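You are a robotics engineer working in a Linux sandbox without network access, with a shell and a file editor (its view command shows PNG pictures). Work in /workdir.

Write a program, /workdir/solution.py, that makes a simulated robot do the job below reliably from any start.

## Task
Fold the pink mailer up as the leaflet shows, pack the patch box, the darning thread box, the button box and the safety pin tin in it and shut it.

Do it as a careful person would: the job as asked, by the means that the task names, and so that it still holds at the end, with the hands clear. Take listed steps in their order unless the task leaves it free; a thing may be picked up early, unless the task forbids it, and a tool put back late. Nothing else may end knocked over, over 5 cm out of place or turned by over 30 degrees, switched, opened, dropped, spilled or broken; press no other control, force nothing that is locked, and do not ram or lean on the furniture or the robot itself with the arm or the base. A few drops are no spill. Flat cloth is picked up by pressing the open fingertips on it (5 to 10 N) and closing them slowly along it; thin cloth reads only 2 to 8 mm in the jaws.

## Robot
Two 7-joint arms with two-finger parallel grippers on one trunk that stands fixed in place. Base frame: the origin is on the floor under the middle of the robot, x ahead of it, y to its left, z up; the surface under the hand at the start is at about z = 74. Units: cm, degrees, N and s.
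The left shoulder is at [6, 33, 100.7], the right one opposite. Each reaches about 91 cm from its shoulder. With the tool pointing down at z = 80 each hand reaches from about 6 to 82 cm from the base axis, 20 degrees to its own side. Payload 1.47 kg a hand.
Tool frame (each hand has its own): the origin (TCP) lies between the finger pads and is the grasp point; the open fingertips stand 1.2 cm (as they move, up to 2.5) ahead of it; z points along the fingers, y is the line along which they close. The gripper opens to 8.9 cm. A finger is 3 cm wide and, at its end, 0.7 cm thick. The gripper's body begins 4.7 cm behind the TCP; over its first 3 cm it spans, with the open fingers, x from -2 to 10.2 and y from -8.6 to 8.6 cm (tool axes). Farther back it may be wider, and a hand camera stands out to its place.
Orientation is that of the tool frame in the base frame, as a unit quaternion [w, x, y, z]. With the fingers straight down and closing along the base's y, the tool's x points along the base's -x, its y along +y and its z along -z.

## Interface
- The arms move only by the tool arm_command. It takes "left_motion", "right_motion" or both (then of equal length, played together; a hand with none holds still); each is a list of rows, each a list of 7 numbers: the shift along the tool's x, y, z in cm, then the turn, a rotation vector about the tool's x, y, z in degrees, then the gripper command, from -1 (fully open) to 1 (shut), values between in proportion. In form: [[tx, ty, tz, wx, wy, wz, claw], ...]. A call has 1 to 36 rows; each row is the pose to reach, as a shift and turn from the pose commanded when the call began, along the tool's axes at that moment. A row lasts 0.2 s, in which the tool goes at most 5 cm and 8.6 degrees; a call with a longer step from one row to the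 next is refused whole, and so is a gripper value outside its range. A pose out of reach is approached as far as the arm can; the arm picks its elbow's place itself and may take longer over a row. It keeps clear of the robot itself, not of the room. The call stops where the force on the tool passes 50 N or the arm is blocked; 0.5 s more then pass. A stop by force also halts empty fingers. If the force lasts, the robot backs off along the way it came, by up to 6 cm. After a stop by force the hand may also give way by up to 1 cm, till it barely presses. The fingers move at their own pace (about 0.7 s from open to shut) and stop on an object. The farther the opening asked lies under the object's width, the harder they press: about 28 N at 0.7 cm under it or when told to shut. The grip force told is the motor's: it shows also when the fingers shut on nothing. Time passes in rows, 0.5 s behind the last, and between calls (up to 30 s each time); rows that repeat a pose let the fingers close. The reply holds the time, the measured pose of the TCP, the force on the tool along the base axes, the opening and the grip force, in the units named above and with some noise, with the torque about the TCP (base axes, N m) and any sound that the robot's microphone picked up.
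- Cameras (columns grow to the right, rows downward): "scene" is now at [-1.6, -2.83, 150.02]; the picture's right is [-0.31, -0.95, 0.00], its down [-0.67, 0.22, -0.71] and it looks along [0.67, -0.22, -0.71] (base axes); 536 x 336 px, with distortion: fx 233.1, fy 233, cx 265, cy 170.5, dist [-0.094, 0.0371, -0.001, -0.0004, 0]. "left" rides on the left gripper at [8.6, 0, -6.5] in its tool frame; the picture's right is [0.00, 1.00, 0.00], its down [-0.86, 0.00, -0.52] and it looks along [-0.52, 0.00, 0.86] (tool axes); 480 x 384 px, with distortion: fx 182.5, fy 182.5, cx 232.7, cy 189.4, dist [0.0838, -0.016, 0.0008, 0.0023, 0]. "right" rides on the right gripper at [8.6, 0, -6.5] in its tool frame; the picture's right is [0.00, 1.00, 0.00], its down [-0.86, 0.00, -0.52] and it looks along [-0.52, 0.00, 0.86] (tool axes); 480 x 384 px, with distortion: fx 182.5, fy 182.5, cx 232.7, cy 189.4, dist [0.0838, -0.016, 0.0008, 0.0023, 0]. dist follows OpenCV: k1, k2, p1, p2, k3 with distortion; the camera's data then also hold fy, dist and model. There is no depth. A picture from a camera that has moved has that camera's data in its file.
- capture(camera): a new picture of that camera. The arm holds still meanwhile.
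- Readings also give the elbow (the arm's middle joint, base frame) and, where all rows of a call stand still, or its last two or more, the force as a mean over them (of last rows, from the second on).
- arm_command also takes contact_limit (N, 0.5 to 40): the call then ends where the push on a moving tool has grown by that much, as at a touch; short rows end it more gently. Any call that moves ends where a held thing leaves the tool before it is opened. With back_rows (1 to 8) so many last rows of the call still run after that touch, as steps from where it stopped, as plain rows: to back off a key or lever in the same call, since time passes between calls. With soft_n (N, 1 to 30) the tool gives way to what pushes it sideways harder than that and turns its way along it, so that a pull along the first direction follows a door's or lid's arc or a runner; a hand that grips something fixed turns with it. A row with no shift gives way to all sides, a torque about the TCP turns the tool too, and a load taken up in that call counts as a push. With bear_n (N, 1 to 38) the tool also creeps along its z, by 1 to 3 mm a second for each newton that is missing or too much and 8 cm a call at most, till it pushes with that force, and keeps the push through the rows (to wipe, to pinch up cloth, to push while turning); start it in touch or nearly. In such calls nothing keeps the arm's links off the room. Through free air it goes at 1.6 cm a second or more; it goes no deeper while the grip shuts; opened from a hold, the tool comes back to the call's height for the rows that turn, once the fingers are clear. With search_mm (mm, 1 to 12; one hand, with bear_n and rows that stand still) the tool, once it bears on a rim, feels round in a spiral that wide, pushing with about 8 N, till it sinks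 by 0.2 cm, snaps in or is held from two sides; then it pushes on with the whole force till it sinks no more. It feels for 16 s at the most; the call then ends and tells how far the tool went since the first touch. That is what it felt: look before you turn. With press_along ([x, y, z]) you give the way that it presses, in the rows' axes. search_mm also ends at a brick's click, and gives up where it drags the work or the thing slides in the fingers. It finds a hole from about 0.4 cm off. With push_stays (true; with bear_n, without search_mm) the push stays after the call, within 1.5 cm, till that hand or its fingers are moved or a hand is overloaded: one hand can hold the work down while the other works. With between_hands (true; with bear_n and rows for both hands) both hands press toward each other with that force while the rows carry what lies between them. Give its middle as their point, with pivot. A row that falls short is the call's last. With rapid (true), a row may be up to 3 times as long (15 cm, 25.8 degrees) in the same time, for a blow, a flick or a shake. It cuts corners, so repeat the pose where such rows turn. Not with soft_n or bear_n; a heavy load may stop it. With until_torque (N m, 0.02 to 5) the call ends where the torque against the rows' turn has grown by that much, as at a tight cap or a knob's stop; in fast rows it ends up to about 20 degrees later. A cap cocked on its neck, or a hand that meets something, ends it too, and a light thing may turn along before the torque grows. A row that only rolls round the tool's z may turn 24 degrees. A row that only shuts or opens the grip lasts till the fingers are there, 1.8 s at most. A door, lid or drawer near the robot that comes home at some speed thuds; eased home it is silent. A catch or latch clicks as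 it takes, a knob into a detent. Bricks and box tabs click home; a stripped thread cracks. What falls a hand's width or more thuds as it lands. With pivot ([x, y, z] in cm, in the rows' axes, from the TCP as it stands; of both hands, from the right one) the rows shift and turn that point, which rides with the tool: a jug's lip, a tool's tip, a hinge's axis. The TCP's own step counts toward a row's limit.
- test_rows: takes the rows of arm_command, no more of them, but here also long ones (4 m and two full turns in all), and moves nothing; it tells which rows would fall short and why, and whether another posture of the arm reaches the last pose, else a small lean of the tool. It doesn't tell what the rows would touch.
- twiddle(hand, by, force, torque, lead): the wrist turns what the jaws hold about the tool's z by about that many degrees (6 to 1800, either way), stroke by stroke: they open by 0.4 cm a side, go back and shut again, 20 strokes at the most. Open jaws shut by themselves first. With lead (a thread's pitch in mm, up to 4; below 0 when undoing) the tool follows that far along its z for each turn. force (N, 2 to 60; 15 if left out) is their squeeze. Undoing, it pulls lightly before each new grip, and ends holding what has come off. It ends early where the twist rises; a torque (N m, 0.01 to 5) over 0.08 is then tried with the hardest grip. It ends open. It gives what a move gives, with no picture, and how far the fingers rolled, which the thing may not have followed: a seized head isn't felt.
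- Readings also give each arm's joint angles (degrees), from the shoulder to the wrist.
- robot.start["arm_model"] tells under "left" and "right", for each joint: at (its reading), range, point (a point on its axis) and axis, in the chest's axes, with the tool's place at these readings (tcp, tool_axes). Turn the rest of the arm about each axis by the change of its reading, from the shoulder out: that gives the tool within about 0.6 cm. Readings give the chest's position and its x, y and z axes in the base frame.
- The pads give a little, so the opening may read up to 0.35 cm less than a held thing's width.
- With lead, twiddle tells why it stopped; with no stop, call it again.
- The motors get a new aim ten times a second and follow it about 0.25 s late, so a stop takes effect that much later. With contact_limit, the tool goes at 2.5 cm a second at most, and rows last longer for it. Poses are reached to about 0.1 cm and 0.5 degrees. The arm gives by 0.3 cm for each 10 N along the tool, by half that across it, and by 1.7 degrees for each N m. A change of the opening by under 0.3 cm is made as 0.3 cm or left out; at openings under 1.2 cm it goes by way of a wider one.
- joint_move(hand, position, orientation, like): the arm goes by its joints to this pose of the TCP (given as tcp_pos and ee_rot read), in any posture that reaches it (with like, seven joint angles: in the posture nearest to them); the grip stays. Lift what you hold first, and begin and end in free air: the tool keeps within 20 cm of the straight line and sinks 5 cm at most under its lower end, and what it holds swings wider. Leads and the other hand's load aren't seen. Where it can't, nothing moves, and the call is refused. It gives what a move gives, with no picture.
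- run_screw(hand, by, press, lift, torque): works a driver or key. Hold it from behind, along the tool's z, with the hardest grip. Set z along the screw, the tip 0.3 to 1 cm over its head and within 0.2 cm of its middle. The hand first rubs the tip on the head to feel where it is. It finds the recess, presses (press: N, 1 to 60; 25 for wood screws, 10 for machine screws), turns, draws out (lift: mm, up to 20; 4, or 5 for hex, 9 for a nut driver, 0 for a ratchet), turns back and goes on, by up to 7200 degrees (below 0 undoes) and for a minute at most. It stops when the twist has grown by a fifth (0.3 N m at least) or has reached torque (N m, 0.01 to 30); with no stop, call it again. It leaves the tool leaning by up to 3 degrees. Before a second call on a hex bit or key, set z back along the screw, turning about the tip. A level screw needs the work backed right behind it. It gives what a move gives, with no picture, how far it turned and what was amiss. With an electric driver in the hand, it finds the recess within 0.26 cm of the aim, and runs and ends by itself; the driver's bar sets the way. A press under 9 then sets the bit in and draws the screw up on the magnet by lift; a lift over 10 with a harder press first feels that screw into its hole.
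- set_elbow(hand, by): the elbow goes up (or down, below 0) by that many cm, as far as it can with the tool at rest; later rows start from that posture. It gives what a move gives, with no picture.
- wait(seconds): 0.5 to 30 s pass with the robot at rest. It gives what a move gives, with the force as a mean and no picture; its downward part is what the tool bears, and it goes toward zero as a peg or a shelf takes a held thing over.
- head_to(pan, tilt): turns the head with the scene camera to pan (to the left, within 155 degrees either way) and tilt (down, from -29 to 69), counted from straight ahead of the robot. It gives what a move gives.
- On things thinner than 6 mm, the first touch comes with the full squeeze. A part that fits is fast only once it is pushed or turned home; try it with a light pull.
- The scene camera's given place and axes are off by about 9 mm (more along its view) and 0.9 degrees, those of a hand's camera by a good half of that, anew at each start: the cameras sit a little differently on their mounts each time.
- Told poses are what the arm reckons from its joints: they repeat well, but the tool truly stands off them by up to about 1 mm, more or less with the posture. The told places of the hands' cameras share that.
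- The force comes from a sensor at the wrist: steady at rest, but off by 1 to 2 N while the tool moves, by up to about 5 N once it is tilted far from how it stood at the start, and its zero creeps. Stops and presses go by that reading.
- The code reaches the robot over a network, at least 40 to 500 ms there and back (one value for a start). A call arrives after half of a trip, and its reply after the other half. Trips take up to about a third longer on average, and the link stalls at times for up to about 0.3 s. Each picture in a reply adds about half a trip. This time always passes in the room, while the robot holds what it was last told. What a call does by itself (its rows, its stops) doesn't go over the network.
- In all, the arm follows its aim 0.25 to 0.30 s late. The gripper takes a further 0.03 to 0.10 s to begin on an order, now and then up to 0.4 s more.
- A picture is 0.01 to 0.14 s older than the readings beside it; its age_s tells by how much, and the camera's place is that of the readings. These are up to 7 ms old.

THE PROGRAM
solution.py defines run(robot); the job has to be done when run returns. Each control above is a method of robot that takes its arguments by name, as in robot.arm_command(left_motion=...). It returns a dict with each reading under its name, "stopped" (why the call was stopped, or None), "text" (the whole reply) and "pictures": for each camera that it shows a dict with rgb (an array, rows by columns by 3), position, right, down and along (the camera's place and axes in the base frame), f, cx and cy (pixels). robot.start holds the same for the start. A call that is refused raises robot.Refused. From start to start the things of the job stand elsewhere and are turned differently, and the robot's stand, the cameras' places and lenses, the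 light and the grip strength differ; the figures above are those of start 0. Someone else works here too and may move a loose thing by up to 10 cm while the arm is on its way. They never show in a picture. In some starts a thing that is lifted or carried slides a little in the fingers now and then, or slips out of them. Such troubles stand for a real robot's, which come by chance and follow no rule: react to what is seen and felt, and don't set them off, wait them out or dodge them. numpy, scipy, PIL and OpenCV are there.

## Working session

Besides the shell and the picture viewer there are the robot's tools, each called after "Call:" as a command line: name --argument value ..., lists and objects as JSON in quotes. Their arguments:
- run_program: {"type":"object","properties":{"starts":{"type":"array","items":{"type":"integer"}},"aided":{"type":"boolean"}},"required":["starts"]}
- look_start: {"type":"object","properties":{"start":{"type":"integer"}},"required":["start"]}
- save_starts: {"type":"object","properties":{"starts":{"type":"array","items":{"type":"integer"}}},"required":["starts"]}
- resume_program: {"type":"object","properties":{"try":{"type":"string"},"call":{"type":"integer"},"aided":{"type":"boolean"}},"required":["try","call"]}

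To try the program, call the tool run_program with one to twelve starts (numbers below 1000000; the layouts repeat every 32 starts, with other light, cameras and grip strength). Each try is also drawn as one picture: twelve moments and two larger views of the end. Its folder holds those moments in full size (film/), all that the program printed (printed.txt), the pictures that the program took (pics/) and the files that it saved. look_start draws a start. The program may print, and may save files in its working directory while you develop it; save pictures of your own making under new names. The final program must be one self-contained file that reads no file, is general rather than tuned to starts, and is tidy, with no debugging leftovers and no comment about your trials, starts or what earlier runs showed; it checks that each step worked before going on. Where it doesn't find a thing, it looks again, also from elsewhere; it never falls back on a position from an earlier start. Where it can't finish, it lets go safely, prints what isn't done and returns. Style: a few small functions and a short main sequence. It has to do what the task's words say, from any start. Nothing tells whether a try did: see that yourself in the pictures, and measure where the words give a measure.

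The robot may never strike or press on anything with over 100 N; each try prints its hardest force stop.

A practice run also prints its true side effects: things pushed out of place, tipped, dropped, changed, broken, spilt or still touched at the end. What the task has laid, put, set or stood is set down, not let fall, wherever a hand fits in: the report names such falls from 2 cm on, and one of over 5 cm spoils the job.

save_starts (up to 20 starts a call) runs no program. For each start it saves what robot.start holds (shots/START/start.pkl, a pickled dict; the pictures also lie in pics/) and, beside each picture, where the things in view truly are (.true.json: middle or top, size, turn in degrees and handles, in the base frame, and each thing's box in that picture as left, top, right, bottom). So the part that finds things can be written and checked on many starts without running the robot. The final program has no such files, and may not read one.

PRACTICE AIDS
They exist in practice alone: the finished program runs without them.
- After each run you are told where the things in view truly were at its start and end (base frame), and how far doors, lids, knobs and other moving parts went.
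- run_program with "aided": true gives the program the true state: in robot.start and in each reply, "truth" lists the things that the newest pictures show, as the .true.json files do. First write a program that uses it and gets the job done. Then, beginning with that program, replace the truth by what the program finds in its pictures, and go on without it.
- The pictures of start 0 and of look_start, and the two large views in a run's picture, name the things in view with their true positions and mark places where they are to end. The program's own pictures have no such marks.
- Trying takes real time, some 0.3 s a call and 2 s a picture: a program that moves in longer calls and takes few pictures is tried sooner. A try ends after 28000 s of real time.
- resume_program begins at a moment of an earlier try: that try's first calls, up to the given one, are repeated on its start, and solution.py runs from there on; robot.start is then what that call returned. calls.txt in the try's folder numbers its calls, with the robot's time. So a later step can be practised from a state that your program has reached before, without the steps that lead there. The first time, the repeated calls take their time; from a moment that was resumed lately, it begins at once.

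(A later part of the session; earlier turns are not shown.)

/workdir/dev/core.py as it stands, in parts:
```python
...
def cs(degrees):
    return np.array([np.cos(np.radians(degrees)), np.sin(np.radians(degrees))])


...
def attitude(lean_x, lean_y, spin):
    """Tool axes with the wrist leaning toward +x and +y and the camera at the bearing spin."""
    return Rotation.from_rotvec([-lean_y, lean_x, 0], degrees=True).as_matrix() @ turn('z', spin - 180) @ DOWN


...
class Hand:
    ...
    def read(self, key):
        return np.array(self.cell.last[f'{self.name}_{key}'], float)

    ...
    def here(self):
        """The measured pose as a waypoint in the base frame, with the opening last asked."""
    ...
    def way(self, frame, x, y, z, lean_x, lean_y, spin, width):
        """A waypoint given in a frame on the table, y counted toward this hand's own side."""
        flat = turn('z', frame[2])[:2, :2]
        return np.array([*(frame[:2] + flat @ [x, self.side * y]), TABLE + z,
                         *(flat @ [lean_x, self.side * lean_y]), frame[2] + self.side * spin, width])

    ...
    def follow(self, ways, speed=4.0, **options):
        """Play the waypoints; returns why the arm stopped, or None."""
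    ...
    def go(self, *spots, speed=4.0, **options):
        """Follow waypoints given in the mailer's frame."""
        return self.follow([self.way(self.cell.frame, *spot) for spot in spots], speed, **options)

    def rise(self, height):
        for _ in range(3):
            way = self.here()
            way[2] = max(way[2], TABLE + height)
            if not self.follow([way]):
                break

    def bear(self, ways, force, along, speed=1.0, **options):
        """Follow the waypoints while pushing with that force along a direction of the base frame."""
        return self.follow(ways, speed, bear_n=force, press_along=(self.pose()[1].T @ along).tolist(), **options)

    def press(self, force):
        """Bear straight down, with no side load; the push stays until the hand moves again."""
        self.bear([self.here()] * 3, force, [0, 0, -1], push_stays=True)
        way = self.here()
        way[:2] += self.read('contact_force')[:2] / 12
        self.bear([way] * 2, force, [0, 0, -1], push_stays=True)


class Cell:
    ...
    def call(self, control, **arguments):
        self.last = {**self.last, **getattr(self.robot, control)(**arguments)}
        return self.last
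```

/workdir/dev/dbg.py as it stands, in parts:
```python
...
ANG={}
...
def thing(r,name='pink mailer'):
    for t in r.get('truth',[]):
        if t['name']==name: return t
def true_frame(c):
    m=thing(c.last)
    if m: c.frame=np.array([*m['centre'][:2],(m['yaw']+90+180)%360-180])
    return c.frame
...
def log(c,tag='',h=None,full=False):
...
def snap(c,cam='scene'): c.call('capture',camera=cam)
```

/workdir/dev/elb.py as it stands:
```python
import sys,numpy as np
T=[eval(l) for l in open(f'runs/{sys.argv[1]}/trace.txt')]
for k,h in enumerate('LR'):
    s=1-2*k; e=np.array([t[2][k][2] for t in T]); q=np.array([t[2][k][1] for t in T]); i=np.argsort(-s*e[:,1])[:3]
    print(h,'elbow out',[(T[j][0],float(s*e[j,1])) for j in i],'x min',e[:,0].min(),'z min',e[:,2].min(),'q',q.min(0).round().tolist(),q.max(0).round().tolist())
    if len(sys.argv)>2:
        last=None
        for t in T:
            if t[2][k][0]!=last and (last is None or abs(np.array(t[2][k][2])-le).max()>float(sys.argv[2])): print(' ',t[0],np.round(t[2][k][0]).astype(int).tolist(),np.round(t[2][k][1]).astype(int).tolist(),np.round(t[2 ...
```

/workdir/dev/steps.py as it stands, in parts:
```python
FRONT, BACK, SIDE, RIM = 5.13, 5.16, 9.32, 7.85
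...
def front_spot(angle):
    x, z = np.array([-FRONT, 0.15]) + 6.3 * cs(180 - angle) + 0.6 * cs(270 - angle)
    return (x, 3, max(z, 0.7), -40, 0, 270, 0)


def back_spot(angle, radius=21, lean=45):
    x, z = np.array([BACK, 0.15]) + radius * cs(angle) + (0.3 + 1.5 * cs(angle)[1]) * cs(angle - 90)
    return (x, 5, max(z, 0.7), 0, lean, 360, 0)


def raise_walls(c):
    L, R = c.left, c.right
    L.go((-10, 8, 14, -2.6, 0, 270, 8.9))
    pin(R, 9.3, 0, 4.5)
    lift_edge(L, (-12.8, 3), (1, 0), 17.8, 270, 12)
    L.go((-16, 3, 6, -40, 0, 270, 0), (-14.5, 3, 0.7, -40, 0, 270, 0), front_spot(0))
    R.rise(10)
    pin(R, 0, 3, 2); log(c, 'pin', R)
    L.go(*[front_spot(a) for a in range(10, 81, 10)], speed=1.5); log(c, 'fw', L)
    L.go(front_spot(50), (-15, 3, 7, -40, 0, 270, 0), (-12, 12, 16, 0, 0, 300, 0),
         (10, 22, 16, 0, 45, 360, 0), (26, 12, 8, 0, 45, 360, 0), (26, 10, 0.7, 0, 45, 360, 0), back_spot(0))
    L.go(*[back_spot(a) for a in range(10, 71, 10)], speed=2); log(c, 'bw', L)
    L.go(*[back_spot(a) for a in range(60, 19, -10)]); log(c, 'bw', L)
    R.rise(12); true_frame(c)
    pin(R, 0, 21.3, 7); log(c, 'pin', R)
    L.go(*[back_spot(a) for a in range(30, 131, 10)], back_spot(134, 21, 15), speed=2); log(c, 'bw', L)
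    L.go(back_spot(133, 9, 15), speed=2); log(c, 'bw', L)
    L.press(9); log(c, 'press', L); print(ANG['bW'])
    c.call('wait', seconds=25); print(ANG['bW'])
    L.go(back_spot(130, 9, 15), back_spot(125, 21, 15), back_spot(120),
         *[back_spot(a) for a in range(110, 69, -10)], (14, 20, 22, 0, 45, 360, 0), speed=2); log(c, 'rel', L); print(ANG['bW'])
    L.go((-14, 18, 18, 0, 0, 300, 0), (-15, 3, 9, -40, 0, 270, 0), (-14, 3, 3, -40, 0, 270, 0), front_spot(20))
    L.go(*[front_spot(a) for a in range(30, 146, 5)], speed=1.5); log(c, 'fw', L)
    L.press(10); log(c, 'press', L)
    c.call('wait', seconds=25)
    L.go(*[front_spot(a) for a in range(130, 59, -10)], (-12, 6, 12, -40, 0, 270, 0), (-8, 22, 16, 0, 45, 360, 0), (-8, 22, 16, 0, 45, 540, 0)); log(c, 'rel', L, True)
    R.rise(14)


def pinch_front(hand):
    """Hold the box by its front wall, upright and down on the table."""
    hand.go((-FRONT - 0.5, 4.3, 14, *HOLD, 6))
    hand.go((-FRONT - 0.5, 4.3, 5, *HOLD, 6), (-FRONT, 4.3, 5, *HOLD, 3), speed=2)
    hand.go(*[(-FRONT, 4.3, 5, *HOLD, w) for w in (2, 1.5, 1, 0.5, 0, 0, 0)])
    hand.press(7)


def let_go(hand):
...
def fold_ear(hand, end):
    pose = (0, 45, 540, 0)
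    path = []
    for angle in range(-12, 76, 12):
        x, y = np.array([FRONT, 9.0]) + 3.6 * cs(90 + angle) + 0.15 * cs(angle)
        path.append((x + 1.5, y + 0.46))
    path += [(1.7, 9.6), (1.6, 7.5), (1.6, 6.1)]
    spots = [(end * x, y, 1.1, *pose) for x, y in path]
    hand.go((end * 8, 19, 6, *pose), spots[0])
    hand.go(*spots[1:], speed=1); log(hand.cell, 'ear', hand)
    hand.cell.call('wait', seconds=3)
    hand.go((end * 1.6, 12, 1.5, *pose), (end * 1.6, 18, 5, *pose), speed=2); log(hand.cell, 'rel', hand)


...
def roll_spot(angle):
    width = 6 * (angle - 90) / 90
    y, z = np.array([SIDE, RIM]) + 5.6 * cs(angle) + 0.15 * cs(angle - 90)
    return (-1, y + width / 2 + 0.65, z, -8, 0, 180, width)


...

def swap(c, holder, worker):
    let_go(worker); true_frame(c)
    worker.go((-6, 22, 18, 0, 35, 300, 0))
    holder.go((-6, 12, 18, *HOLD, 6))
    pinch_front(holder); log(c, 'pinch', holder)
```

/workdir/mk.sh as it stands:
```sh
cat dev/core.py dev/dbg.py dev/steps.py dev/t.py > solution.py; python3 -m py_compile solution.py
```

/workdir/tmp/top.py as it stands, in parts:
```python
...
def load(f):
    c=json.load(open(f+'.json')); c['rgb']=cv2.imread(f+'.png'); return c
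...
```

```bash
cd /workdir; python3 dev/elb.py 040_start19; python3 - <<'E'
import pickle,json
s=pickle.load(open('shots/19/start.pkl','rb'))
print(s.keys()); print(s['text'][:3000])
import glob
for t in json.load(open(glob.glob('shots/19/pics/*scene*.true.json')[0]))[:30] if isinstance(json.load(open(glob.glob('shots/19/pics/*scene*.true.json')[0])),list) else [json.load(open(glob.glob('shots/19/pics/*scene*.true.json')[0]))]: print(str(t)[:260])
E
```

```text
L elbow out [(115, 46.1), (124, 44.01), (126, 44.0)] x min 3.0 z min 108.81 q [-93.0, -32.0, -124.0, 64.0, -119.0, 4.0, -160.0] [148.0, 65.0, 126.0, 154.0, 77.0, 90.0, 141.0]
R elbow out [(59, 35.3), (61, 35.3), (62, 35.3)] x min -0.4 z min 120.4 q [-13.0, -23.0, -13.0, 103.0, -24.0, 17.0, -150.0] [43.0, 38.0, 30.0, 156.0, 95.0, 73.0, 149.0]
dict_keys(['stopped', 'text', 'clock', 'left_tcp_pos', 'left_ee_rot', 'left_contact_force', 'left_torque', 'left_width', 'left_gripper_force', 'left_joint angles', 'left_elbow', 'right_tcp_pos', 'right_ee_rot', 'right_contact_force', 'right_torque', 'right_width', 'right_gripper_force', 'right_joint angles', 'right_elbow', 'chest position', 'chest axes', 'head pan, tilt', 'pictures', 'arm_model'])
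clock: 0.0
left_tcp_pos: [38.6, 25.48, 108.27]
left_ee_rot: [0.0, 0.0, 1.0, -0.001]
left_contact_force: [0.0, 0.0, 0.0]
left_torque: [0.0, 0.0, 0.0]
left_width: 8.89
left_gripper_force: 0.0
left_joint angles: [34.3, -29.3, -16.0, 124.1, -7.7, 84.3, -158.9]
left_elbow: [-1.4, 39.81, 128.7]
right_tcp_pos: [44.56, -12.2, 103.22]
right_ee_rot: [0.0, -0.001, 1.0, -0.001]
right_contact_force: [0.0, 0.0, 0.0]
right_torque: [0.0, 0.0, 0.0]
right_width: 8.89
right_gripper_force: 0.2
right_joint angles: [42.7, -8.1, -13.4, 114.7, -2.0, 73.2, -150.1]
right_elbow: [7.5, -33.21, 130.4]
chest position: [0.01, 0.01, 100.7]
chest axes: [[1.0, 0.0, 0.0], [0.0, 1.0, 0.0], [0.0, 0.0, 1.0]]
head pan, tilt: [1.3, 55.6]
{'time_s': 0.0, 'things': [{'name': 'pink mailer', 'centre': [46.8, 5.0, 74.1], 'size': [18.6, 10.3, 0.3], 'yaw': -90.0, 'tilt': 0, 'foot_top_z': [74.0, 74.3], 'box': [232, 164, 281, 188]}, {'name': 'patch box', 'centre': [56.3, 35.4, 74.8], 'size': [9.0, 5.2,
```

```bash
cd /workdir; ls runs/038_start19/film runs/039_start19/film; cat runs/038_start19/solution.py | tail -40; python3 - <<'E'
import json,glob
d=json.load(open(glob.glob('shots/19/pics/*scene*.true.json')[0]))
for t in d['things']: print({k:v for k,v in t.items() if k!='box'})
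E
```

```text
runs/038_start19/film:
00_0s.png
01_20s.png
02_32s.png
03_54s.png
04_77s.png
05_101s.png
06_113s.png
07_137s.png
08_162s.png
09_194s.png
10_217s.png
11_228s.png

runs/039_start19/film:
00_0s.png
01_20s.png
02_39s.png
03_70s.png
04_108s.png
05_156s.png
06_190s.png
07_229s.png
08_271s.png
09_336s.png
10_396s.png
11_434s.png
    hand.go((end * 8, 19, 6, *pose), spots[0])
    for part in (spots[1:4], spots[4:9], spots[9:]):
        hand.go(*part, speed=1); log(hand.cell, 'ear', hand)
    hand.cell.call('wait', seconds=3)
    hand.go((end * 1.6, 12, 1.5, *pose), (end * 1.6, 18, 5, *pose), speed=2); log(hand.cell, 'rel', hand)


def side_spot(angle):
    y, z = np.array([SIDE, 0.15]) + 13.5 * cs(angle) + 0.6 * cs(angle - 90)
    return (-1, y, max(z, 0.7), 0, 40, 180, 0)


def raise_side(hand):
    lift_edge(hand, (-2.8, 25.3), (0, -1), 16, 180, 10)
    hand.go((-1, 28, 6, 0, 40, 180, 0), (-1, 26.5, 0.7, 0, 40, 180, 0), side_spot(0))
    for a0, a1 in ((10, 61), (70, 91)):
        hand.go(*[side_spot(a) for a in range(a0, a1, 10)], speed=2); log(hand.cell, 'side', hand, True)


def roll_spot(angle):
    share = (angle - 90) / 90
    lean, width = 40 * (1 - share), 6 * share
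    y, z = np.array([SIDE, RIM]) + 5.6 * cs(angle) + 0.15 * cs(angle - 90) + (width / 2 + 0.65) * cs(-lean)
    return (-0.5, y, z, 0, lean, 180, width)


def roll_side(hand):
    c = hand.cell
    for a0, a1 in ((90, 121), (130, 151), (160, 181)):
        hand.go(*[roll_spot(a) for a in range(a0, a1, 10)], speed=1); log(c, 'roll', hand)
    for z in (6.5, 5, 3.7):
        hand.go((-0.5, 7.2, z, 0, 0, 180, 6), speed=0.7); log(c, 'down', hand)
    for w0, w1 in ((6, 3), (3, 1.6), (1.6, 1), (1, 0)):
        hand.go(*[(-0.5, 9.5 - max(w, 1) / 2, 3.7, 0, 0, 180, w) for w in np.linspace(w0, w1, 6)]); log(c, 'shut', hand); print(hand.read('width'),hand.read('gripper_force'))
    snap(c)
    hand.go(*[(-0.5, 9, 3.9, 0, 0, 180, 3)] * 3); log(c, 'open', hand, True)
    hand.rise(16); log(c, 'up', hand, True)
def run(robot):
    c=Cell(robot); L,R=c.left,c.right; true_frame(c); c.opening={'left':0,'right':0}
    roll_side(L); snap(c)
{'name': 'pink mailer', 'centre': [46.8, 5.0, 74.1], 'size': [18.6, 10.3, 0.3], 'yaw': -90.0, 'tilt': 0, 'foot_top_z': [74.0, 74.3]}
{'name': 'patch box', 'centre': [56.3, 35.4, 74.8], 'size': [9.0, 5.2, 1.6], 'yaw': 68.0, 'tilt': 0, 'foot_top_z': [74.0, 75.6]}
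{'name': 'pink mailer inside', 'top': [47.2, 5.0, 74.3], 'size': [14.2, 7.6], 'yaw': -90.0}
{'name': 'darning thread box', 'centre': [42.7, -28.8, 74.8], 'size': [8.5, 5.0, 1.7], 'yaw': -16.0, 'tilt': 0, 'foot_top_z': [74.0, 75.7]}
{'name': 'button box', 'centre': [43.5, 37.6, 74.8], 'size': [7.0, 4.4, 1.6], 'yaw': 9.0, 'tilt': 0, 'foot_top_z': [74.0, 75.6]}
{'name': 'safety pin tin', 'centre': [53.8, -26.7, 74.8], 'size': [4.8, 4.8, 1.6], 'yaw': 160.0, 'tilt': 0, 'foot_top_z': [74.0, 75.6]}
{'name': 'pink mailer right wall top', 'centre': [46.8, -12.4, 74.1], 'moves': 'turns', 'axis': [-1.0, 0.0, 0.0], 'pivot': [46.8, -12.0, 74.1], 'now': 0.0, 'shut_open': [90.0, 0.0]}
{'name': 'pink mailer right outer wall', 'centre': [46.8, -8.2, 74.1], 'moves': 'turns', 'axis': [-1.0, 0.0, 0.0], 'pivot': [46.8, -4.3, 74.1], 'now': -0.0, 'shut_open': [90.0, 0.0]}
{'name': 'pink mailer right inner wall', 'centre': [46.8, -16.5, 74.1], 'handles': [[46.8, -19.5, 74.1]], 'moves': 'turns', 'axis': [-1.0, 0.0, 0.0], 'pivot': [46.8, -12.7, 74.1], 'now': 0.0, 'shut_open': [90.0, 0.0]}
{'name': 'pink mailer right front ear', 'centre': [37.9, -6.3, 74.1], 'handles': [[38.3, -7.9, 74.1]], 'moves': 'turns', 'axis': [-1.0, 0.0, 0.0], 'pivot': [37.7, -4.0, 74.1], 'now': -0.0, 'shut_open': [90.0, 0.0]}
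{'name': 'pink mailer right back ear', 'centre': [55.7, -6.3, 74.1], 'handles': [[55.3, -7.9, 74.1]], 'moves': 'turns', 'axis': [-1.0, 0.0, 0.0], 'pivot': [55.9, -4.0, 74.1], 'now': 0.0, 'shut_open': [90.0, 0.0]}
{'name': 'pink mailer front wall', 'centre': [37.8, 5.0, 74.1], 'moves': 'turns', 'axis': [0.0, 1.0, 0.0], 'pivot': [41.7, 5.0, 74.1], 'now': -0.0, 'shut_open': [90.0, 0.0]}
{'name': 'pink mailer left inner wall', 'centre': [46.8, 26.5, 74.1], 'handles': [[46.8, 29.5, 74.1]], 'moves': 'turns', 'axis': [1.0, 0.0, 0.0], 'pivot': [46.8, 22.7, 74.1], 'now': 0.0, 'shut_open': [90.0, 0.0]}
{'name': 'pink mailer left wall top', 'centre': [46.8, 22.4, 74.1], 'moves': 'turns', 'axis': [1.0, 0.0, 0.0], 'pivot': [46.8, 22.0, 74.1], 'now': 0.0, 'shut_open': [90.0, 0.0]}
{'name': 'pink mailer left front ear', 'centre': [37.9, 16.3, 74.1], 'handles': [[38.3, 17.9, 74.1]], 'moves': 'turns', 'axis': [1.0, 0.0, 0.0], 'pivot': [37.7, 14.0, 74.1], 'now': -0.0, 'shut_open': [90.0, 0.0]}
{'name': 'pink mailer back wall', 'centre': [55.8, 5.0, 74.1], 'moves': 'turns', 'axis': [0.0, -1.0, 0.0], 'pivot': [52.0, 5.0, 74.1], 'now': -0.0, 'shut_open': [90.0, 0.0]}
```

View /workdir/runs/038_start19/film.png

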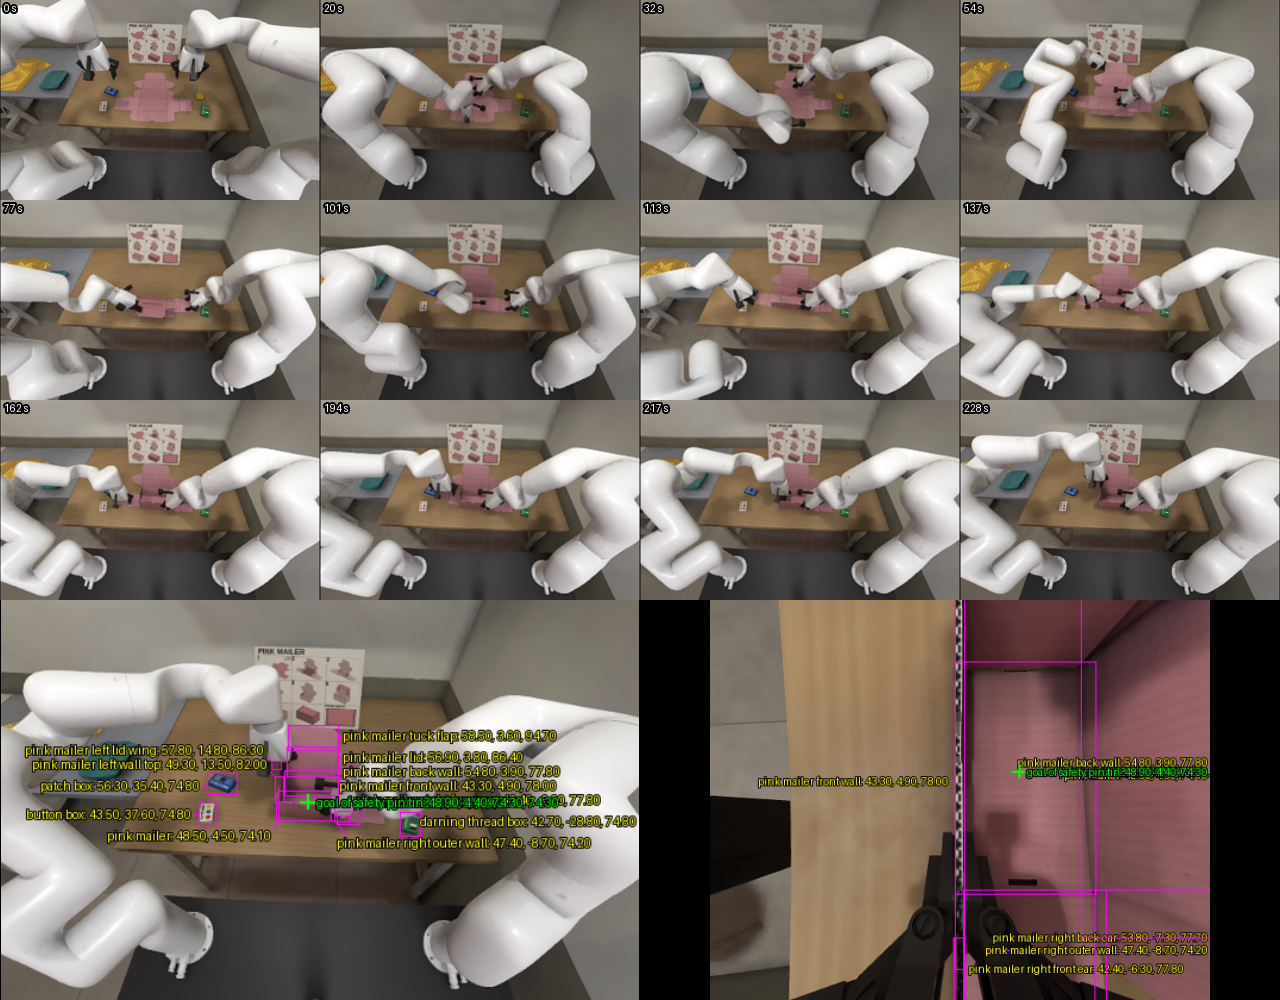

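```bash
cd /workdir; cat tmp/post.py; grep -n "class Arm" -A45 dev/lib0.py | head -80; sed -n 26,34p runs/040_start19/calls.txt
```

```text
import sys,pickle; sys.path.insert(0,'dev')
import numpy as np
from lib0 import Arm
from core import tool_pose
np.set_printoptions(precision=0,suppress=True,linewidth=200)
st=pickle.load(open('shots/19/start.pkl','rb'))
A=Arm(st['arm_model']['left']); A.lim=A.lim.copy(); A.lim[6]=[-720,720]
def family(way,q0):
    """postures along the self-motion, j7 unlimited"""
    pose=tool_pose(np.array(way,float)); q,e=A.ik(pose,q0,it=200); out=[]
    if e>.2: return []
    for sgn in (1,-1):
        p=q.copy(); prev=None
        for k in range(60):
            t,R,P,Ax=A.fk(p); out.append((P[3].copy(),p.copy()))
            J=np.vstack([np.cross(Ax,t-P).T/30,Ax.T]); n=np.linalg.svd(J)[2][-1]
            n*=sgn*np.sign(n[0]) if prev is None else np.sign(n@prev); prev=n
            p,e=A.ik(pose,p+n*5,it=10)
            if e>.2: break
    return out
def reach(way,n=12):
    w0=np.array([45,15,100,0,0,270,0.]); q=np.array([34,-29,-16,124,-8,84,-70.])
    for t in np.linspace(0,1,n): q,e=A.ik(tool_pose(w0+(np.array(way)-w0)*t),q)
    return q
if __name__=='__main__':
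  for mx,my in ((47,0),(55,0),(47,-7),(47,7)):
    print('mailer',mx,my)
    for name,w in dict(ear0=(-8,19,6,0,45,180),ear1=(7.4,12.8,1,0,45,180),ear2=(-1.6,6,1,0,45,180),side0=(-1,26,1,0,40,180),side90=(-1,10,13,0,40,180),lift=(-2.8,21,0,0,2,180),nut=(-1,7,4,0,0,180),pinch=(-5,5.5,4.8,0,35,270)).items():
        way=[mx+w[0],my+w[1],74+w[2],*w[3:],0]; F=family(way,reach(way))
        s=f'{name:7s}'
        for ey in (33,43,50,56):
            C=[f for f in F if f[0][2]>112 and abs(f[0][1]-ey)<1.5]
            if C: f=max(C,key=lambda f:f[0][2]); s+=f' | y{ey} z{f[0][2]:.0f} j5={f[1][4]:.0f} j6={f[1][5]:.0f} j7={f[1][6]:.0f}'
        print(s)
66:class Arm:
67-    def __init__(s,m,chest=(0,0,100.7)):
68-        s.q0=np.array(m['at']); s.lim=np.array(m['range']); s.P=np.array(m['point'])+chest; s.A=np.array(m['axis']); s.A/=np.linalg.norm(s.A,axis=1)[:,None]
69-        s.tcp=np.array(m['tcp'])+chest; s.R=Rot.from_matrix(np.array(m['tool_axes']).T).as_matrix()
70-    def fk(s,q):
71-        Rs=Rot.from_rotvec(s.A*np.radians(np.asarray(q)-s.q0)[:,None]).as_matrix()
72-        R=np.eye(3); t=np.zeros(3); P=[];A=[]
73-        for i in range(7):
74-            P.append(R@s.P[i]+t); A.append(R@s.A[i])
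75-            t=t+R@(s.P[i]-Rs[i]@s.P[i]); R=R@Rs[i]
76-        return R@s.tcp+t,R@s.R,np.array(P),np.array(A)
77-    def ik(s,pose,q,pref=None,it=80):
78-        q=np.array(q,float)
79-        for i in range(it):
80-            p,R,P,A=s.fk(q)
81-            e=np.r_[(pose[0]-p)/30,Rot.from_matrix(pose[1]@R.T).as_rotvec()]
82-            J=np.vstack([np.cross(A,p-P).T/30,A.T]); Ji=J.T@np.linalg.inv(J@J.T+1e-4*np.eye(6))
83-            d=Ji@e
84-            if pref is not None and i<it-10: d+=(np.eye(7)-Ji@J)@np.radians(pref-q)*.3
85-            d*=min(1,.4/max(abs(d).max(),1e-9)); q=np.clip(q+np.degrees(d),s.lim[:,0]+2,s.lim[:,1]-2)
86-            if abs(d).max()<1e-4: break
87-        return q,np.linalg.norm(e)*30
88-def jmove(b,h,pose,like=None):
89-    kw={} if like is None else {'like':[float(x) for x in like]}
90-    b.last=b.r.joint_move(hand=h,position=[float(x) for x in pose[0]],orientation=[float(x) for x in R2q(pose[1])],**kw)
91-    b.cmd[h]=(np.array(pose[0],float),pose[1]); print('jm',h,b.last[h+'_joint angles'],b.last['stopped'] or '',np.linalg.norm(b.pose(h)[0]-pose[0]).round(2))
92-def mframe(r):
93-    m=mailer(r); return np.array([*m['centre'][:2],74.]),rot('z',m['yaw']+90)
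94-def ztip(w):
95-    a=np.arccos((w/2-.9)/5.5)-np.radians(49.85)
96-    return 1.2+3.5465*np.sin(a)+4.2039*(np.cos(a)-1)
97-def clw(w): return float(np.clip(1-2*w/8.9,-1,1))
98-def press(b,h,N,**kw):
99-    """lasting vertical push"""
100-    for i in range(6):
101-        F=b.last[h+'_contact_force'][2]
102-        if F>N-3: break
103-        p,R=b.cmd[h]; b.play({h:[(p+[0,0,-min(.6,(N-F)/30)],R)]*3})
104-def tool(tx,ty,spin):
105-    """wrist leans tx, ty degrees toward +X, +Y; camera at azimuth spin"""
106-    return Rot.from_rotvec([-ty,tx,0],degrees=True).as_matrix()@rot('z',spin-180)@DOWN
107-def hold(b,h,pt,R,w=5,N=25):
108-    c=np.array([0,0,ztip(w)]); low=max(R[2]@-np.array([x,y,0]) for x in (-1.5,1.5) for y in (-w/2-.4,w/2+.4))
109-    at=lambda z:(pt+[0,0,z+low]-R@c,R)
110-    b.go(**{h:at(6)},claw=clw(w)); b.go(**{h:at(.6)},v=2)
111-    b.play({h:[at(.6)]*4},bear_n=N,push_stays=True,press_along=list(map(float,-R[2])))
26 62.1 s arm_command
27 68.3 s arm_command
28 70.7 s arm_command
29 72.2 s arm_command
30 73.6 s arm_command
31 99.4 s wait
32 106.4 s arm_command
33 111.6 s arm_command
34 117.4 s arm_command
```

```bash
cd /workdir; cat > dev/t.py <<'E'
def run(robot):
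    c=Cell(robot); L,R=c.left,c.right; true_frame(c); c.opening={'left':0,'right':7}
    L.go(back_spot(134, 7.6, 15), speed=2); log(c, 'bw', L)
    for f in (9,14,20):
        L.bear([L.here()]*8, f, [0,0,-1], push_stays=True); log(c,f'p{f}',L); print(ANG['bW'],ANG['l'],ANG['LbE'])
    c.call('wait', seconds=10); log(c,'w',L); print(ANG['bW'],ANG['l'],ANG['LbE'])
    L.go(back_spot(130, 9, 15), back_spot(125, 21, 15), back_spot(120),
         *[back_spot(a) for a in range(110, 69, -10)], (14, 20, 22, 0, 45, 360, 0), speed=2); log(c, 'rel', L); print(ANG['bW'])
    L.go((-14, 18, 18, 0, 0, 300, 0), (-15, 3, 9, -40, 0, 270, 0), (-14, 3, 3, -40, 0, 270, 0), front_spot(20))
    L.go(*[front_spot(a) for a in range(30, 146, 5)], speed=1.5); log(c, 'fw', L); print(ANG['bW'],ANG['fW'])
    for f in (9,14,20):
        L.bear([L.here()]*8, f, [0,0,-1], push_stays=True); log(c,f'p{f}',L); print(ANG['fW'],ANG['LfE'])
    c.call('wait', seconds=10); log(c,'w',L); print(ANG['fW'],ANG['LfE'])
    L.go(*[front_spot(a) for a in range(130, 59, -10)], (-12, 6, 12, -40, 0, 270, 0)); log(c, 'rel', L, True)
    for i in range(3):
        c.call('wait', seconds=30); print(ANG['bW'],ANG['fW'])
E
sh mk.sh
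```

```text
(no output)
```

Call:
resume_program --try "040_start19" --call 27 --aided true

```text
start 19: the program ran to its end; ended at 222 s after 16 calls; force stops 0; side effects: kit mailer right inner is still touched; picture: runs/041_start19/film.png
truly, at the start (base frame, cm): pink mailer middle [46.8, 5.0, 74.1], turned -90.0 degrees; patch box middle [56.3, 35.4, 74.8], turned 68.0 degrees; pink mailer inside top [47.2, 5.0, 74.3], turned -90.0 degrees; darning thread box middle [42.7, -28.8, 74.8], turned -16.0 degrees; button box middle [43.5, 37.6, 74.8], turned 9.0 degrees; safety pin tin middle [53.8, -26.7, 74.8], turned 160.0 degrees; pink mailer right wall top middle [46.8, -12.4, 74.1], turned to 0.0 degrees (shut 90.0, open 0.0); pink mailer right outer wall middle [46.8, -8.2, 74.1], turned to -0.0 degrees (shut 90.0, open 0.0); pink mailer right inner wall middle [46.8, -16.5, 74.1], turned to 0.0 degrees (shut 90.0, open 0.0); pink mailer right front ear middle [37.9, -6.3, 74.1], turned to -0.0 degrees (shut 90.0, open 0.0); pink mailer right back ear middle [55.7, -6.3, 74.1], turned to 0.0 degrees (shut 90.0, open 0.0); pink mailer front wall middle [37.8, 5.0, 74.1], turned to -0.0 degrees (shut 90.0, open 0.0); pink mailer left inner wall middle [46.8, 26.5, 74.1], turned to 0.0 degrees (shut 90.0, open 0.0); pink mailer left wall top middle [46.8, 22.4, 74.1], turned to 0.0 degrees (shut 90.0, open 0.0); pink mailer left front ear middle [37.9, 16.3, 74.1], turned to -0.0 degrees (shut 90.0, open 0.0); pink mailer back wall middle [55.8, 5.0, 74.1], turned to -0.0 degrees (shut 90.0, open 0.0)
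truly, at the end (base frame, cm): pink mailer middle [48.9, 4.6, 74.2], turned -96.0 degrees; patch box middle [56.3, 35.4, 74.8], turned 68.0 degrees; pink mailer inside top [49.3, 4.6, 74.3], turned -96.0 degrees; darning thread box middle [42.7, -28.8, 74.8], turned -16.0 degrees; button box middle [43.5, 37.6, 74.8], turned 9.0 degrees; safety pin tin middle [53.8, -26.7, 74.8], turned 160.0 degrees; pink mailer right inner wall middle [46.4, -16.7, 74.1], turned to 0.4 degrees (shut 90.0, open 0.0); pink mailer right wall top middle [46.9, -12.7, 74.1], turned to -0.4 degrees (shut 90.0, open 0.0); pink mailer right outer wall middle [47.4, -8.5, 74.2], turned to -0.0 degrees (shut 90.0, open 0.0); pink mailer right front ear middle [41.9, -5.9, 77.8], turned to -11.3 degrees (shut 90.0, open 0.0); pink mailer right back ear middle [53.7, -6.7, 78.0], turned to -40.5 degrees (shut 90.0, open 0.0); pink mailer front wall middle [43.6, 5.2, 78.0], turned to 88.4 degrees (shut 90.0, open 0.0); pink mailer left front ear middle [44.5, 16.4, 77.8], turned to -11.3 degrees (shut 90.0, open 0.0); pink mailer right lid wing middle [50.8, -6.7, 86.6], turned to 0.1 degrees (shut 90.0, open 0.0); pink mailer lid middle [52.0, 4.3, 86.7], turned to 1.3 degrees (shut 90.0, open 0.0); pink mailer tuck flap middle [50.5, 4.4, 95.0], turned to 1.0 degrees (shut 90.0, open 0.0)
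truly, parts that move: pink mailer right wall top turns from 90 (shut) to 0 (open) degrees: 0 at the start, -0.6 to 0 on the way, -0.4 at the end; pink mailer right outer wall turns from 90 (shut) to 0 (open) degrees: -0 at the start, -0 to 3.1 on the way, -0 at the end; pink mailer right inner wall turns from 90 (shut) to 0 (open) degrees: 0 at the start, 0 to 0.6 on the way, 0.4 at the end; pink mailer right front ear turns from 90 (shut) to 0 (open) degrees: -0 at the start, -27.8 to -0 on the way, -11.3 at the end; pink mailer right back ear turns from 90 (shut) to 0 (open) degrees: 0 at the start, -40.6 to 0.1 on the way, -40.5 at the end; pink mailer front wall turns from 90 (shut) to 0 (open) degrees: -0 at the start, -0 to 148.6 on the way, 88.4 at the end; pink mailer left inner wall turns from 90 (shut) to 0 (open) degrees: 0 at the start, 0 to 0 on the way, 0 at the end; pink mailer left wall top turns from 90 (shut) to 0 (open) degrees: 0 at the start, 0 to 0 on the way, -0 at the end
bw    #1 L[0.9 5.  6.5] F[1.1 1.1 1.4] bW=134 fW=35 l=2 tip-l0.0
p9    #2 L[0.9 4.9 5.4] F[1.1 0.7 5.4] LbE=-5 RbE=-5 bW=139 tip-bW0.0,tip-l0.0
138.8 2.3 -5.0
p14   #3 L[0.6 4.8 5. ] F[-6.2  2.7 13. ] LbE=-12 RbE=-12 bW=142 tip-bW0.0,tip-l0.0
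142.5 2.2 -12.5
p20   #4 L[1.3 4.8 3.8] F[ 1.9  0.1 17.7] LbE=-24 RbE=-24 bW=147 tip-bW0.0
147.4 2.1 -23.5
w     #5 L[1.  4.8 2.2] F[-1.9  0.3 17.6] LbE=-76 bW=162 tip-bW0.0
162.0 2.1 -76.2
rel   #6 L[13.8 20.1 21.1] F[ 0.  -0.1  0. ] LbE=-41 RbE=-41 bW=99 
99.2
fw    #8 L[-0.2  3.   4.3] F[-0.8 -0.1  3.1] fW=129 dM[ 1.7 -0.1 -4. ] tilt0 tip-fW0.0,finger-fW0.0
98.6 128.9
p9    #9 L[-0.2  3.   3.4] F[-0.9 -0.5  4.5] fW=136 dM[ 1.7 -0.1 -4. ] tilt0 tip-fW0.0,finger-fW0.0
135.6 -1.2
p14   #10 L[-0.1  3.   2.9] F[-2.1  0.7 12.8] LfE=-8 RfE=-8 fW=141 dM[ 1.7 -0.1 -4. ] tilt0 tip-fW0.0,finger-fW0.0
141.0 -8.5
p20   #11 L[-0.   2.9  2.6] F[-2.3  2.4 18.8] LfE=-18 RfE=-18 fW=145 dM[ 1.7 -0.1 -4. ] tilt0 tip-fW0.0,finger-fW0.0
145.1 -17.8
w     #12 L[0.  2.9 2.3] F[-1.8  1.5 18.9] LfE=-28 RfE=-28 fW=149 dM[ 1.7 -0.1 -4. ] tilt0 tip-fW0.0,finger-fW0.0
148.6 -27.8
rel   #13 L[-12.2   6.1  11.4] F[ 0.4 -0.1  0.1] LfE=-11 RbE=-41 RfE=-11 fW=88 dM[ 1.7 -0.1 -4. ] tilt0 
98.6 88.5
98.6 88.4
98.6 88.4
```

```bash
cd /workdir; python3 - <<'E'
s=open('dev/steps.py').read()
a=s.index("    L.go(back_spot(133, 9, 15), speed=2)"); b=s.index("    L.go(back_spot(130, 9, 15), back_spot(125, 21, 15)")
s=s[:a]+"""    L.go(back_spot(133, 8, 15), (1.2, 5, 5.5, 0, 15, 360, 0), speed=2); log(c, 'bw', L)
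    for _ in range(3):
        L.go((0.8, 5, 3.5, 0, 15, 360, 0), speed=0.5); log(c, 'press', L)
    c.call('wait', seconds=10); print(ANG['bW'])
"""+s[b:]
s=s.replace("""    L.press(10); log(c, 'press', L)
    c.call('wait', seconds=25)""","""    L.press(13); log(c, 'press', L)
    c.call('wait', seconds=10)""")
s=s.replace("range(-12, 76, 12)","range(-36, 76, 12)").replace("(end * 8, 19, 6, *pose)","(end * 9.5, 19, 6, *pose)")
a=s.index("def side_spot"); b=s.index("def swap")
s=s[:a]+'''def roll_spot(angle):
    hinge, radius = ((SIDE, 0.15), 13.3) if angle <= 90 else ((SIDE, RIM), 5.6)
    pose = (np.interp(angle, [60, 100], [0, -10]), np.interp(angle, [60, 100, 150], [40, 10, 0]),
            np.interp(angle, [60, 120], [270, 180]))
    width = np.interp(angle, [120, 180], [0, 6])
    normal = cs(angle - 90)
    gap = 0.15 + abs(normal @ attitude(*pose)[1:, :2]) @ [1.5, 0.65]
    y, z = hinge + radius * cs(angle) + gap * normal
    return (-1, y + width / 2, z, *pose, width)


def roll_side(hand, holder):
    c = hand.cell
    level = holder.here()
    holder.follow([level + holder.way(c.frame, 0, 1.15, 0.93, 0, 12, 0, 0) - holder.way(c.frame, *[0] * 7)], 0.3); log(c, 'tilt', holder)
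    print(thing(c.last, 'pink mailer %s inner wall' % hand.name).get('handles'))
    hand.go((-2, 26, 16, 0, 40, 270, 0), (-1, 27.5, 8, 0, 40, 270, 0), (-1, 27.2, 3.3, 0, 40, 270, 0))
    hand.go(roll_spot(20), roll_spot(30), speed=1.5); log(c, 'under', hand)
    holder.follow([level], 0.3)
    holder.press(7); log(c, 'level', holder)
    hand.go(*[roll_spot(a) for a in range(40, 91, 10)], speed=2); log(c, 'side', hand, True)
    hand.go(*[roll_spot(a) for a in range(100, 141, 10)], speed=1); log(c, 'roll', hand)
    hand.go(*[roll_spot(a) for a in range(150, 181, 10)], speed=1); log(c, 'roll', hand)
    hand.go((-0.3, 7.2, 3.7, -10, 0, 180, 6), speed=0.7); log(c, 'down', hand)
    for w0, w1 in ((6, 2), (2, 1.5), (1.5, 0)):
        hand.go(*[(-0.3, 9.5 - max(w, 1) / 2, 3.7, -10, 0, 180, w) for w in np.linspace(w0, w1, 8)]); log(c, 'shut', hand); print(hand.read('gripper_force'))
    hand.go(*[(-0.3, 9, 3.9, -10, 0, 180, 3)] * 3); log(c, 'open', hand, True)
    hand.rise(16)


'''+s[b:]
open('dev/steps.py','w').write(s)
E
cat > dev/t.py <<'E'
def run(robot):
    c=Cell(robot); L,R=c.left,c.right; true_frame(c)
    raise_walls(c); true_frame(c)
    pinch_front(R); log(c,'pinch',R,True)
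    fold_ear(L,-1); fold_ear(L,1); L.go((-4,22,16,0,45,540,0),(-4,22,16,0,45,360,0))
    swap(c,L,R); R.go((-8, 22, 16, 0, 45, 360, 0), (-8, 22, 16, 0, 45, 540, 0))
    fold_ear(R,-1); fold_ear(R,1); R.go((-4,22,16,0,45,540,0),(-4,22,16,0,45,360,0))
    roll_side(R,L)
    swap(c,R,L)
    roll_side(L,R); let_go(R); log(c,'end',None,True); snap(c)
E
sh mk.sh
```

```text
(no output)
```

Call:
run_program --starts '[19]' --aided true

```text
start 19: the program ran to its end; ended at 344 s after 117 calls; force stops 0; side effects: none; picture: runs/042_start19/film.png
truly, at the start (base frame, cm): pink mailer middle [46.8, 5.0, 74.1], turned -90.0 degrees; patch box middle [56.3, 35.4, 74.8], turned 68.0 degrees; pink mailer inside top [47.2, 5.0, 74.3], turned -90.0 degrees; darning thread box middle [42.7, -28.8, 74.8], turned -16.0 degrees; button box middle [43.5, 37.6, 74.8], turned 9.0 degrees; safety pin tin middle [53.8, -26.7, 74.8], turned 160.0 degrees; pink mailer right wall top middle [46.8, -12.4, 74.1], turned to 0.0 degrees (shut 90.0, open 0.0); pink mailer right outer wall middle [46.8, -8.2, 74.1], turned to -0.0 degrees (shut 90.0, open 0.0); pink mailer right inner wall middle [46.8, -16.5, 74.1], turned to 0.0 degrees (shut 90.0, open 0.0); pink mailer right front ear middle [37.9, -6.3, 74.1], turned to -0.0 degrees (shut 90.0, open 0.0); pink mailer right back ear middle [55.7, -6.3, 74.1], turned to 0.0 degrees (shut 90.0, open 0.0); pink mailer front wall middle [37.8, 5.0, 74.1], turned to -0.0 degrees (shut 90.0, open 0.0); pink mailer left inner wall middle [46.8, 26.5, 74.1], turned to 0.0 degrees (shut 90.0, open 0.0); pink mailer left wall top middle [46.8, 22.4, 74.1], turned to 0.0 degrees (shut 90.0, open 0.0); pink mailer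 left front ear middle [37.9, 16.3, 74.1], turned to -0.0 degrees (shut 90.0, open 0.0); pink mailer back wall middle [55.8, 5.0, 74.1], turned to -0.0 degrees (shut 90.0, open 0.0)
truly, at the end (base frame, cm): pink mailer middle [49.4, 3.6, 74.2], turned -97.0 degrees; patch box middle [56.3, 35.4, 74.8], turned 68.0 degrees; pink mailer inside top [49.8, 3.6, 74.4], turned -97.0 degrees; darning thread box middle [42.7, -28.8, 74.8], turned -16.0 degrees; button box middle [43.5, 37.6, 74.8], turned 9.0 degrees; safety pin tin middle [53.8, -26.7, 74.8], turned 160.0 degrees; pink mailer left wall top middle [50.4, 12.6, 82.0], turned to 77.8 degrees (shut 90.0, open 0.0); pink mailer left lid wing middle [58.7, 13.5, 86.6], turned to -0.3 degrees (shut 90.0, open 0.0); pink mailer right wall top middle [48.1, -5.3, 82.0], turned to 79.9 degrees (shut 90.0, open 0.0); pink mailer left inner wall middle [50.4, 12.2, 78.3], turned to 101.6 degrees (shut 90.0, open 0.0); pink mailer lid middle [57.3, 2.6, 86.7], turned to 0.4 degrees (shut 90.0, open 0.0); pink mailer left outer wall middle [50.5, 12.9, 78.1], turned to 89.7 degrees (shut 90.0, open 0.0); pink mailer tuck flap middle [59.1, 2.4, 95.0], turned to 0.9 degrees (shut 90.0, open 0.0); pink mailer right front ear middle [45.4, -4.9, 77.9], turned to 89.5 degrees (shut 90.0, open 0.0); pink mailer left front ear middle [47.7, 12.9, 77.9], turned to 89.5 degrees (shut 90.0, open 0.0); pink mailer right inner wall middle [48.2, -4.9, 78.3], turned to 99.5 degrees (shut 90.0, open 0.0)
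truly, parts that move: pink mailer right wall top turns from 90 (shut) to 0 (open) degrees: 0 at the start, -0.5 to 96.3 on the way, 79.9 at the end; pink mailer right outer wall turns from 90 (shut) to 0 (open) degrees: -0 at the start, -0 to 90 on the way, 89.7 at the end; pink mailer right inner wall turns from 90 (shut) to 0 (open) degrees: 0 at the start, 0 to 110 on the way, 99.5 at the end; pink mailer right front ear turns from 90 (shut) to 0 (open) degrees: -0 at the start, -7.6 to 144.4 on the way, 89.5 at the end; pink mailer right back ear turns from 90 (shut) to 0 (open) degrees: 0 at the start, -49.9 to 0.1 on the way, -41.2 at the end; pink mailer front wall turns from 90 (shut) to 0 (open) degrees: -0 at the start, -0 to 140.2 on the way, 91 at the end; pink mailer left inner wall turns from 90 (shut) to 0 (open) degrees: 0 at the start, 0 to 109.9 on the way, 101.6 at the end; pink mailer left wall top turns from 90 (shut) to 0 (open) degrees: 0 at the start, 0 to 97.6 on the way, 77.8 at the end
iW0.0
down  #85 R[-0.3 -7.2  3.7] F[0.1 1.2 1.5] RWt=79 RiW=59 RoW=88 bW=80 dM[-0.1  0.2  0. ] tilt0 tip-RiW0.1,finger-RoW0.4
shut  #86 R[-0.4 -8.3  3.7] F[-0.1  3.6 -2.2] RWt=96 RiW=67 RoW=89 bW=76 tip-RfE0.2,tip-RoW0.0,tip-RiW0.1,finger-RfE0.2,finger-RoW0.0,finger-RiW0.4
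6.7
shut  #87 R[-0.3 -8.6  3.8] F[-0.8  6.2 -1.5] RWt=84 RiW=84 tip-RfE0.4,tip-RoW0.1,tip-RiW0.0,finger-RfE0.4,finger-RoW0.0,finger-RiW0.2
10.5
shut  #88 R[-0.3 -9.1  3.9] F[-1.9  4.   2. ] w0.94 RWt=70 RbE=-43 RiW=110 tip-RfE0.3,tip-RoW0.1,tip-RiW0.0,finger-RfE0.3,finger-RoW0.0,finger-RiW0.0
21.2
open  #89 R[-0.1 -9.3  3.7] F[0.1 0.5 0.1] LfE=86 RWt=77 RbE=-42 RfE=90 RiW=102 RoW=90 bW=76 fW=91 
pinch #99 R[-5.1 -4.3  5. ] F[0.8 0.8 6. ] w0.27 RbE=-41 dM[0.2 0.  0. ] tilt1 tip-fW0.0,finger-fW0.0,knuckle-RiW0.4
tilt  #100 R[-5.2 -5.5  5.8] F[-1.8  1.8  6.4] w0.31  dM[ 0.3 -0.4  0. ] tilt11 tip-fW0.0,finger-fW0.0,finger-RfE0.0,finger-RoW0.0,finger-RiW0.0
[[52.8, 27.7, 80.8]]
under #102 L[-1.  21.6  5.4] F[0.4 0.4 0.2] LWt=4 LiW=4 LoW=8 RbE=-43 dM[ 0.3 -0.4  0. ] tilt11 
level #105 R[-5.  -4.4  5. ] F[0.3 1.3 6.2] w0.27 LWt=9 LiW=8 LoW=25 dM[ 0.3 -0.2  0. ] tilt1 tip-fW0.0,finger-fW0.0,knuckle-RiW0.3
side  #106 L[-1.  10.9 13.5] F[0.8 0.3 0.4] LWt=6 LfE=89 LiW=5 LoW=84 RWt=78 RfE=90 RiW=101 RoW=90 fW=91 dM[ 0.3 -0.3  0. ] tilt1 tip-LiW0.0,finger-LiW0.0
  HANDS 1.8 at call 107
roll  #107 L[-1.   6.4 12.1] F[0.8 0.1 2. ] LWt=35 LiW=14 LoW=90 dM[ 0.2 -0.3  0. ] tilt1 tip-LiW0.0
  HANDS 1.0 at call 108
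roll  #108 L[-1.   6.8  8.2] F[ 0.2 -1.   1.5] LWt=83 LiW=11 dM[ 0.2 -0.3  0. ] tilt1 tip-LoW0.3,tip-LiW0.1
down  #109 L[-0.3  7.2  3.8] F[ 0.9 -1.1  1.7] LWt=98 LbE=-43 LiW=39 dM[ 0.3 -0.3  0. ] tilt1 tip-LiW0.2
shut  #110 L[-0.3  8.2  3.6] F[ 0.6 -4.  -1.4] LWt=95 LiW=69 dM[ 0.2 -0.2  0. ] tilt1 tip-LfE0.1,tip-LoW0.0,tip-LiW0.1,finger-LfE0.1,finger-LoW0.0
7.5
shut  #111 L[-0.3  8.7  3.7] F[ 0.2 -6.2 -1. ] LWt=82 LiW=86 dM[0.2 0.  0. ] tilt1 tip-LfE0.4,tip-LoW0.0,tip-LiW0.0,finger-LfE0.4,finger-LoW0.0,finger-LiW0.2
9.9
shut  #112 L[-0.3  9.1  3.9] F[-1.8 -5.8  1.5] w0.94 LWt=70 LiW=110 RWt=78 dM[0.3 0.  0. ] tilt1 tip-LfE0.3,tip-LoW0.1,tip-LiW0.0,finger-LfE0.3,finger-LoW0.1,finger-LiW0.0
17.6
open  #113 L[-0.3  9.3  3.8] F[ 0.1 -0.2  0.1] LWt=77 LbE=-42 LfE=90 LiW=102 LoW=90 RWt=78 RfE=90 RiW=101 RoW=90 fW=91 dM[ 0.2 -0.2  0. ] tilt1 
end   #116 L[-0.3  9.3 16. ] F[ 0.7 -0.1  0.1] R[-5.1 -4.9 16. ] F[ 0.6  0.3 -0.5] LWt=78 LfE=90 LiW=102 LoW=90 RWt=80 RfE=90 RiW=100 l=0 dM[ 0.1 -0.6  1. ] tilt1
```

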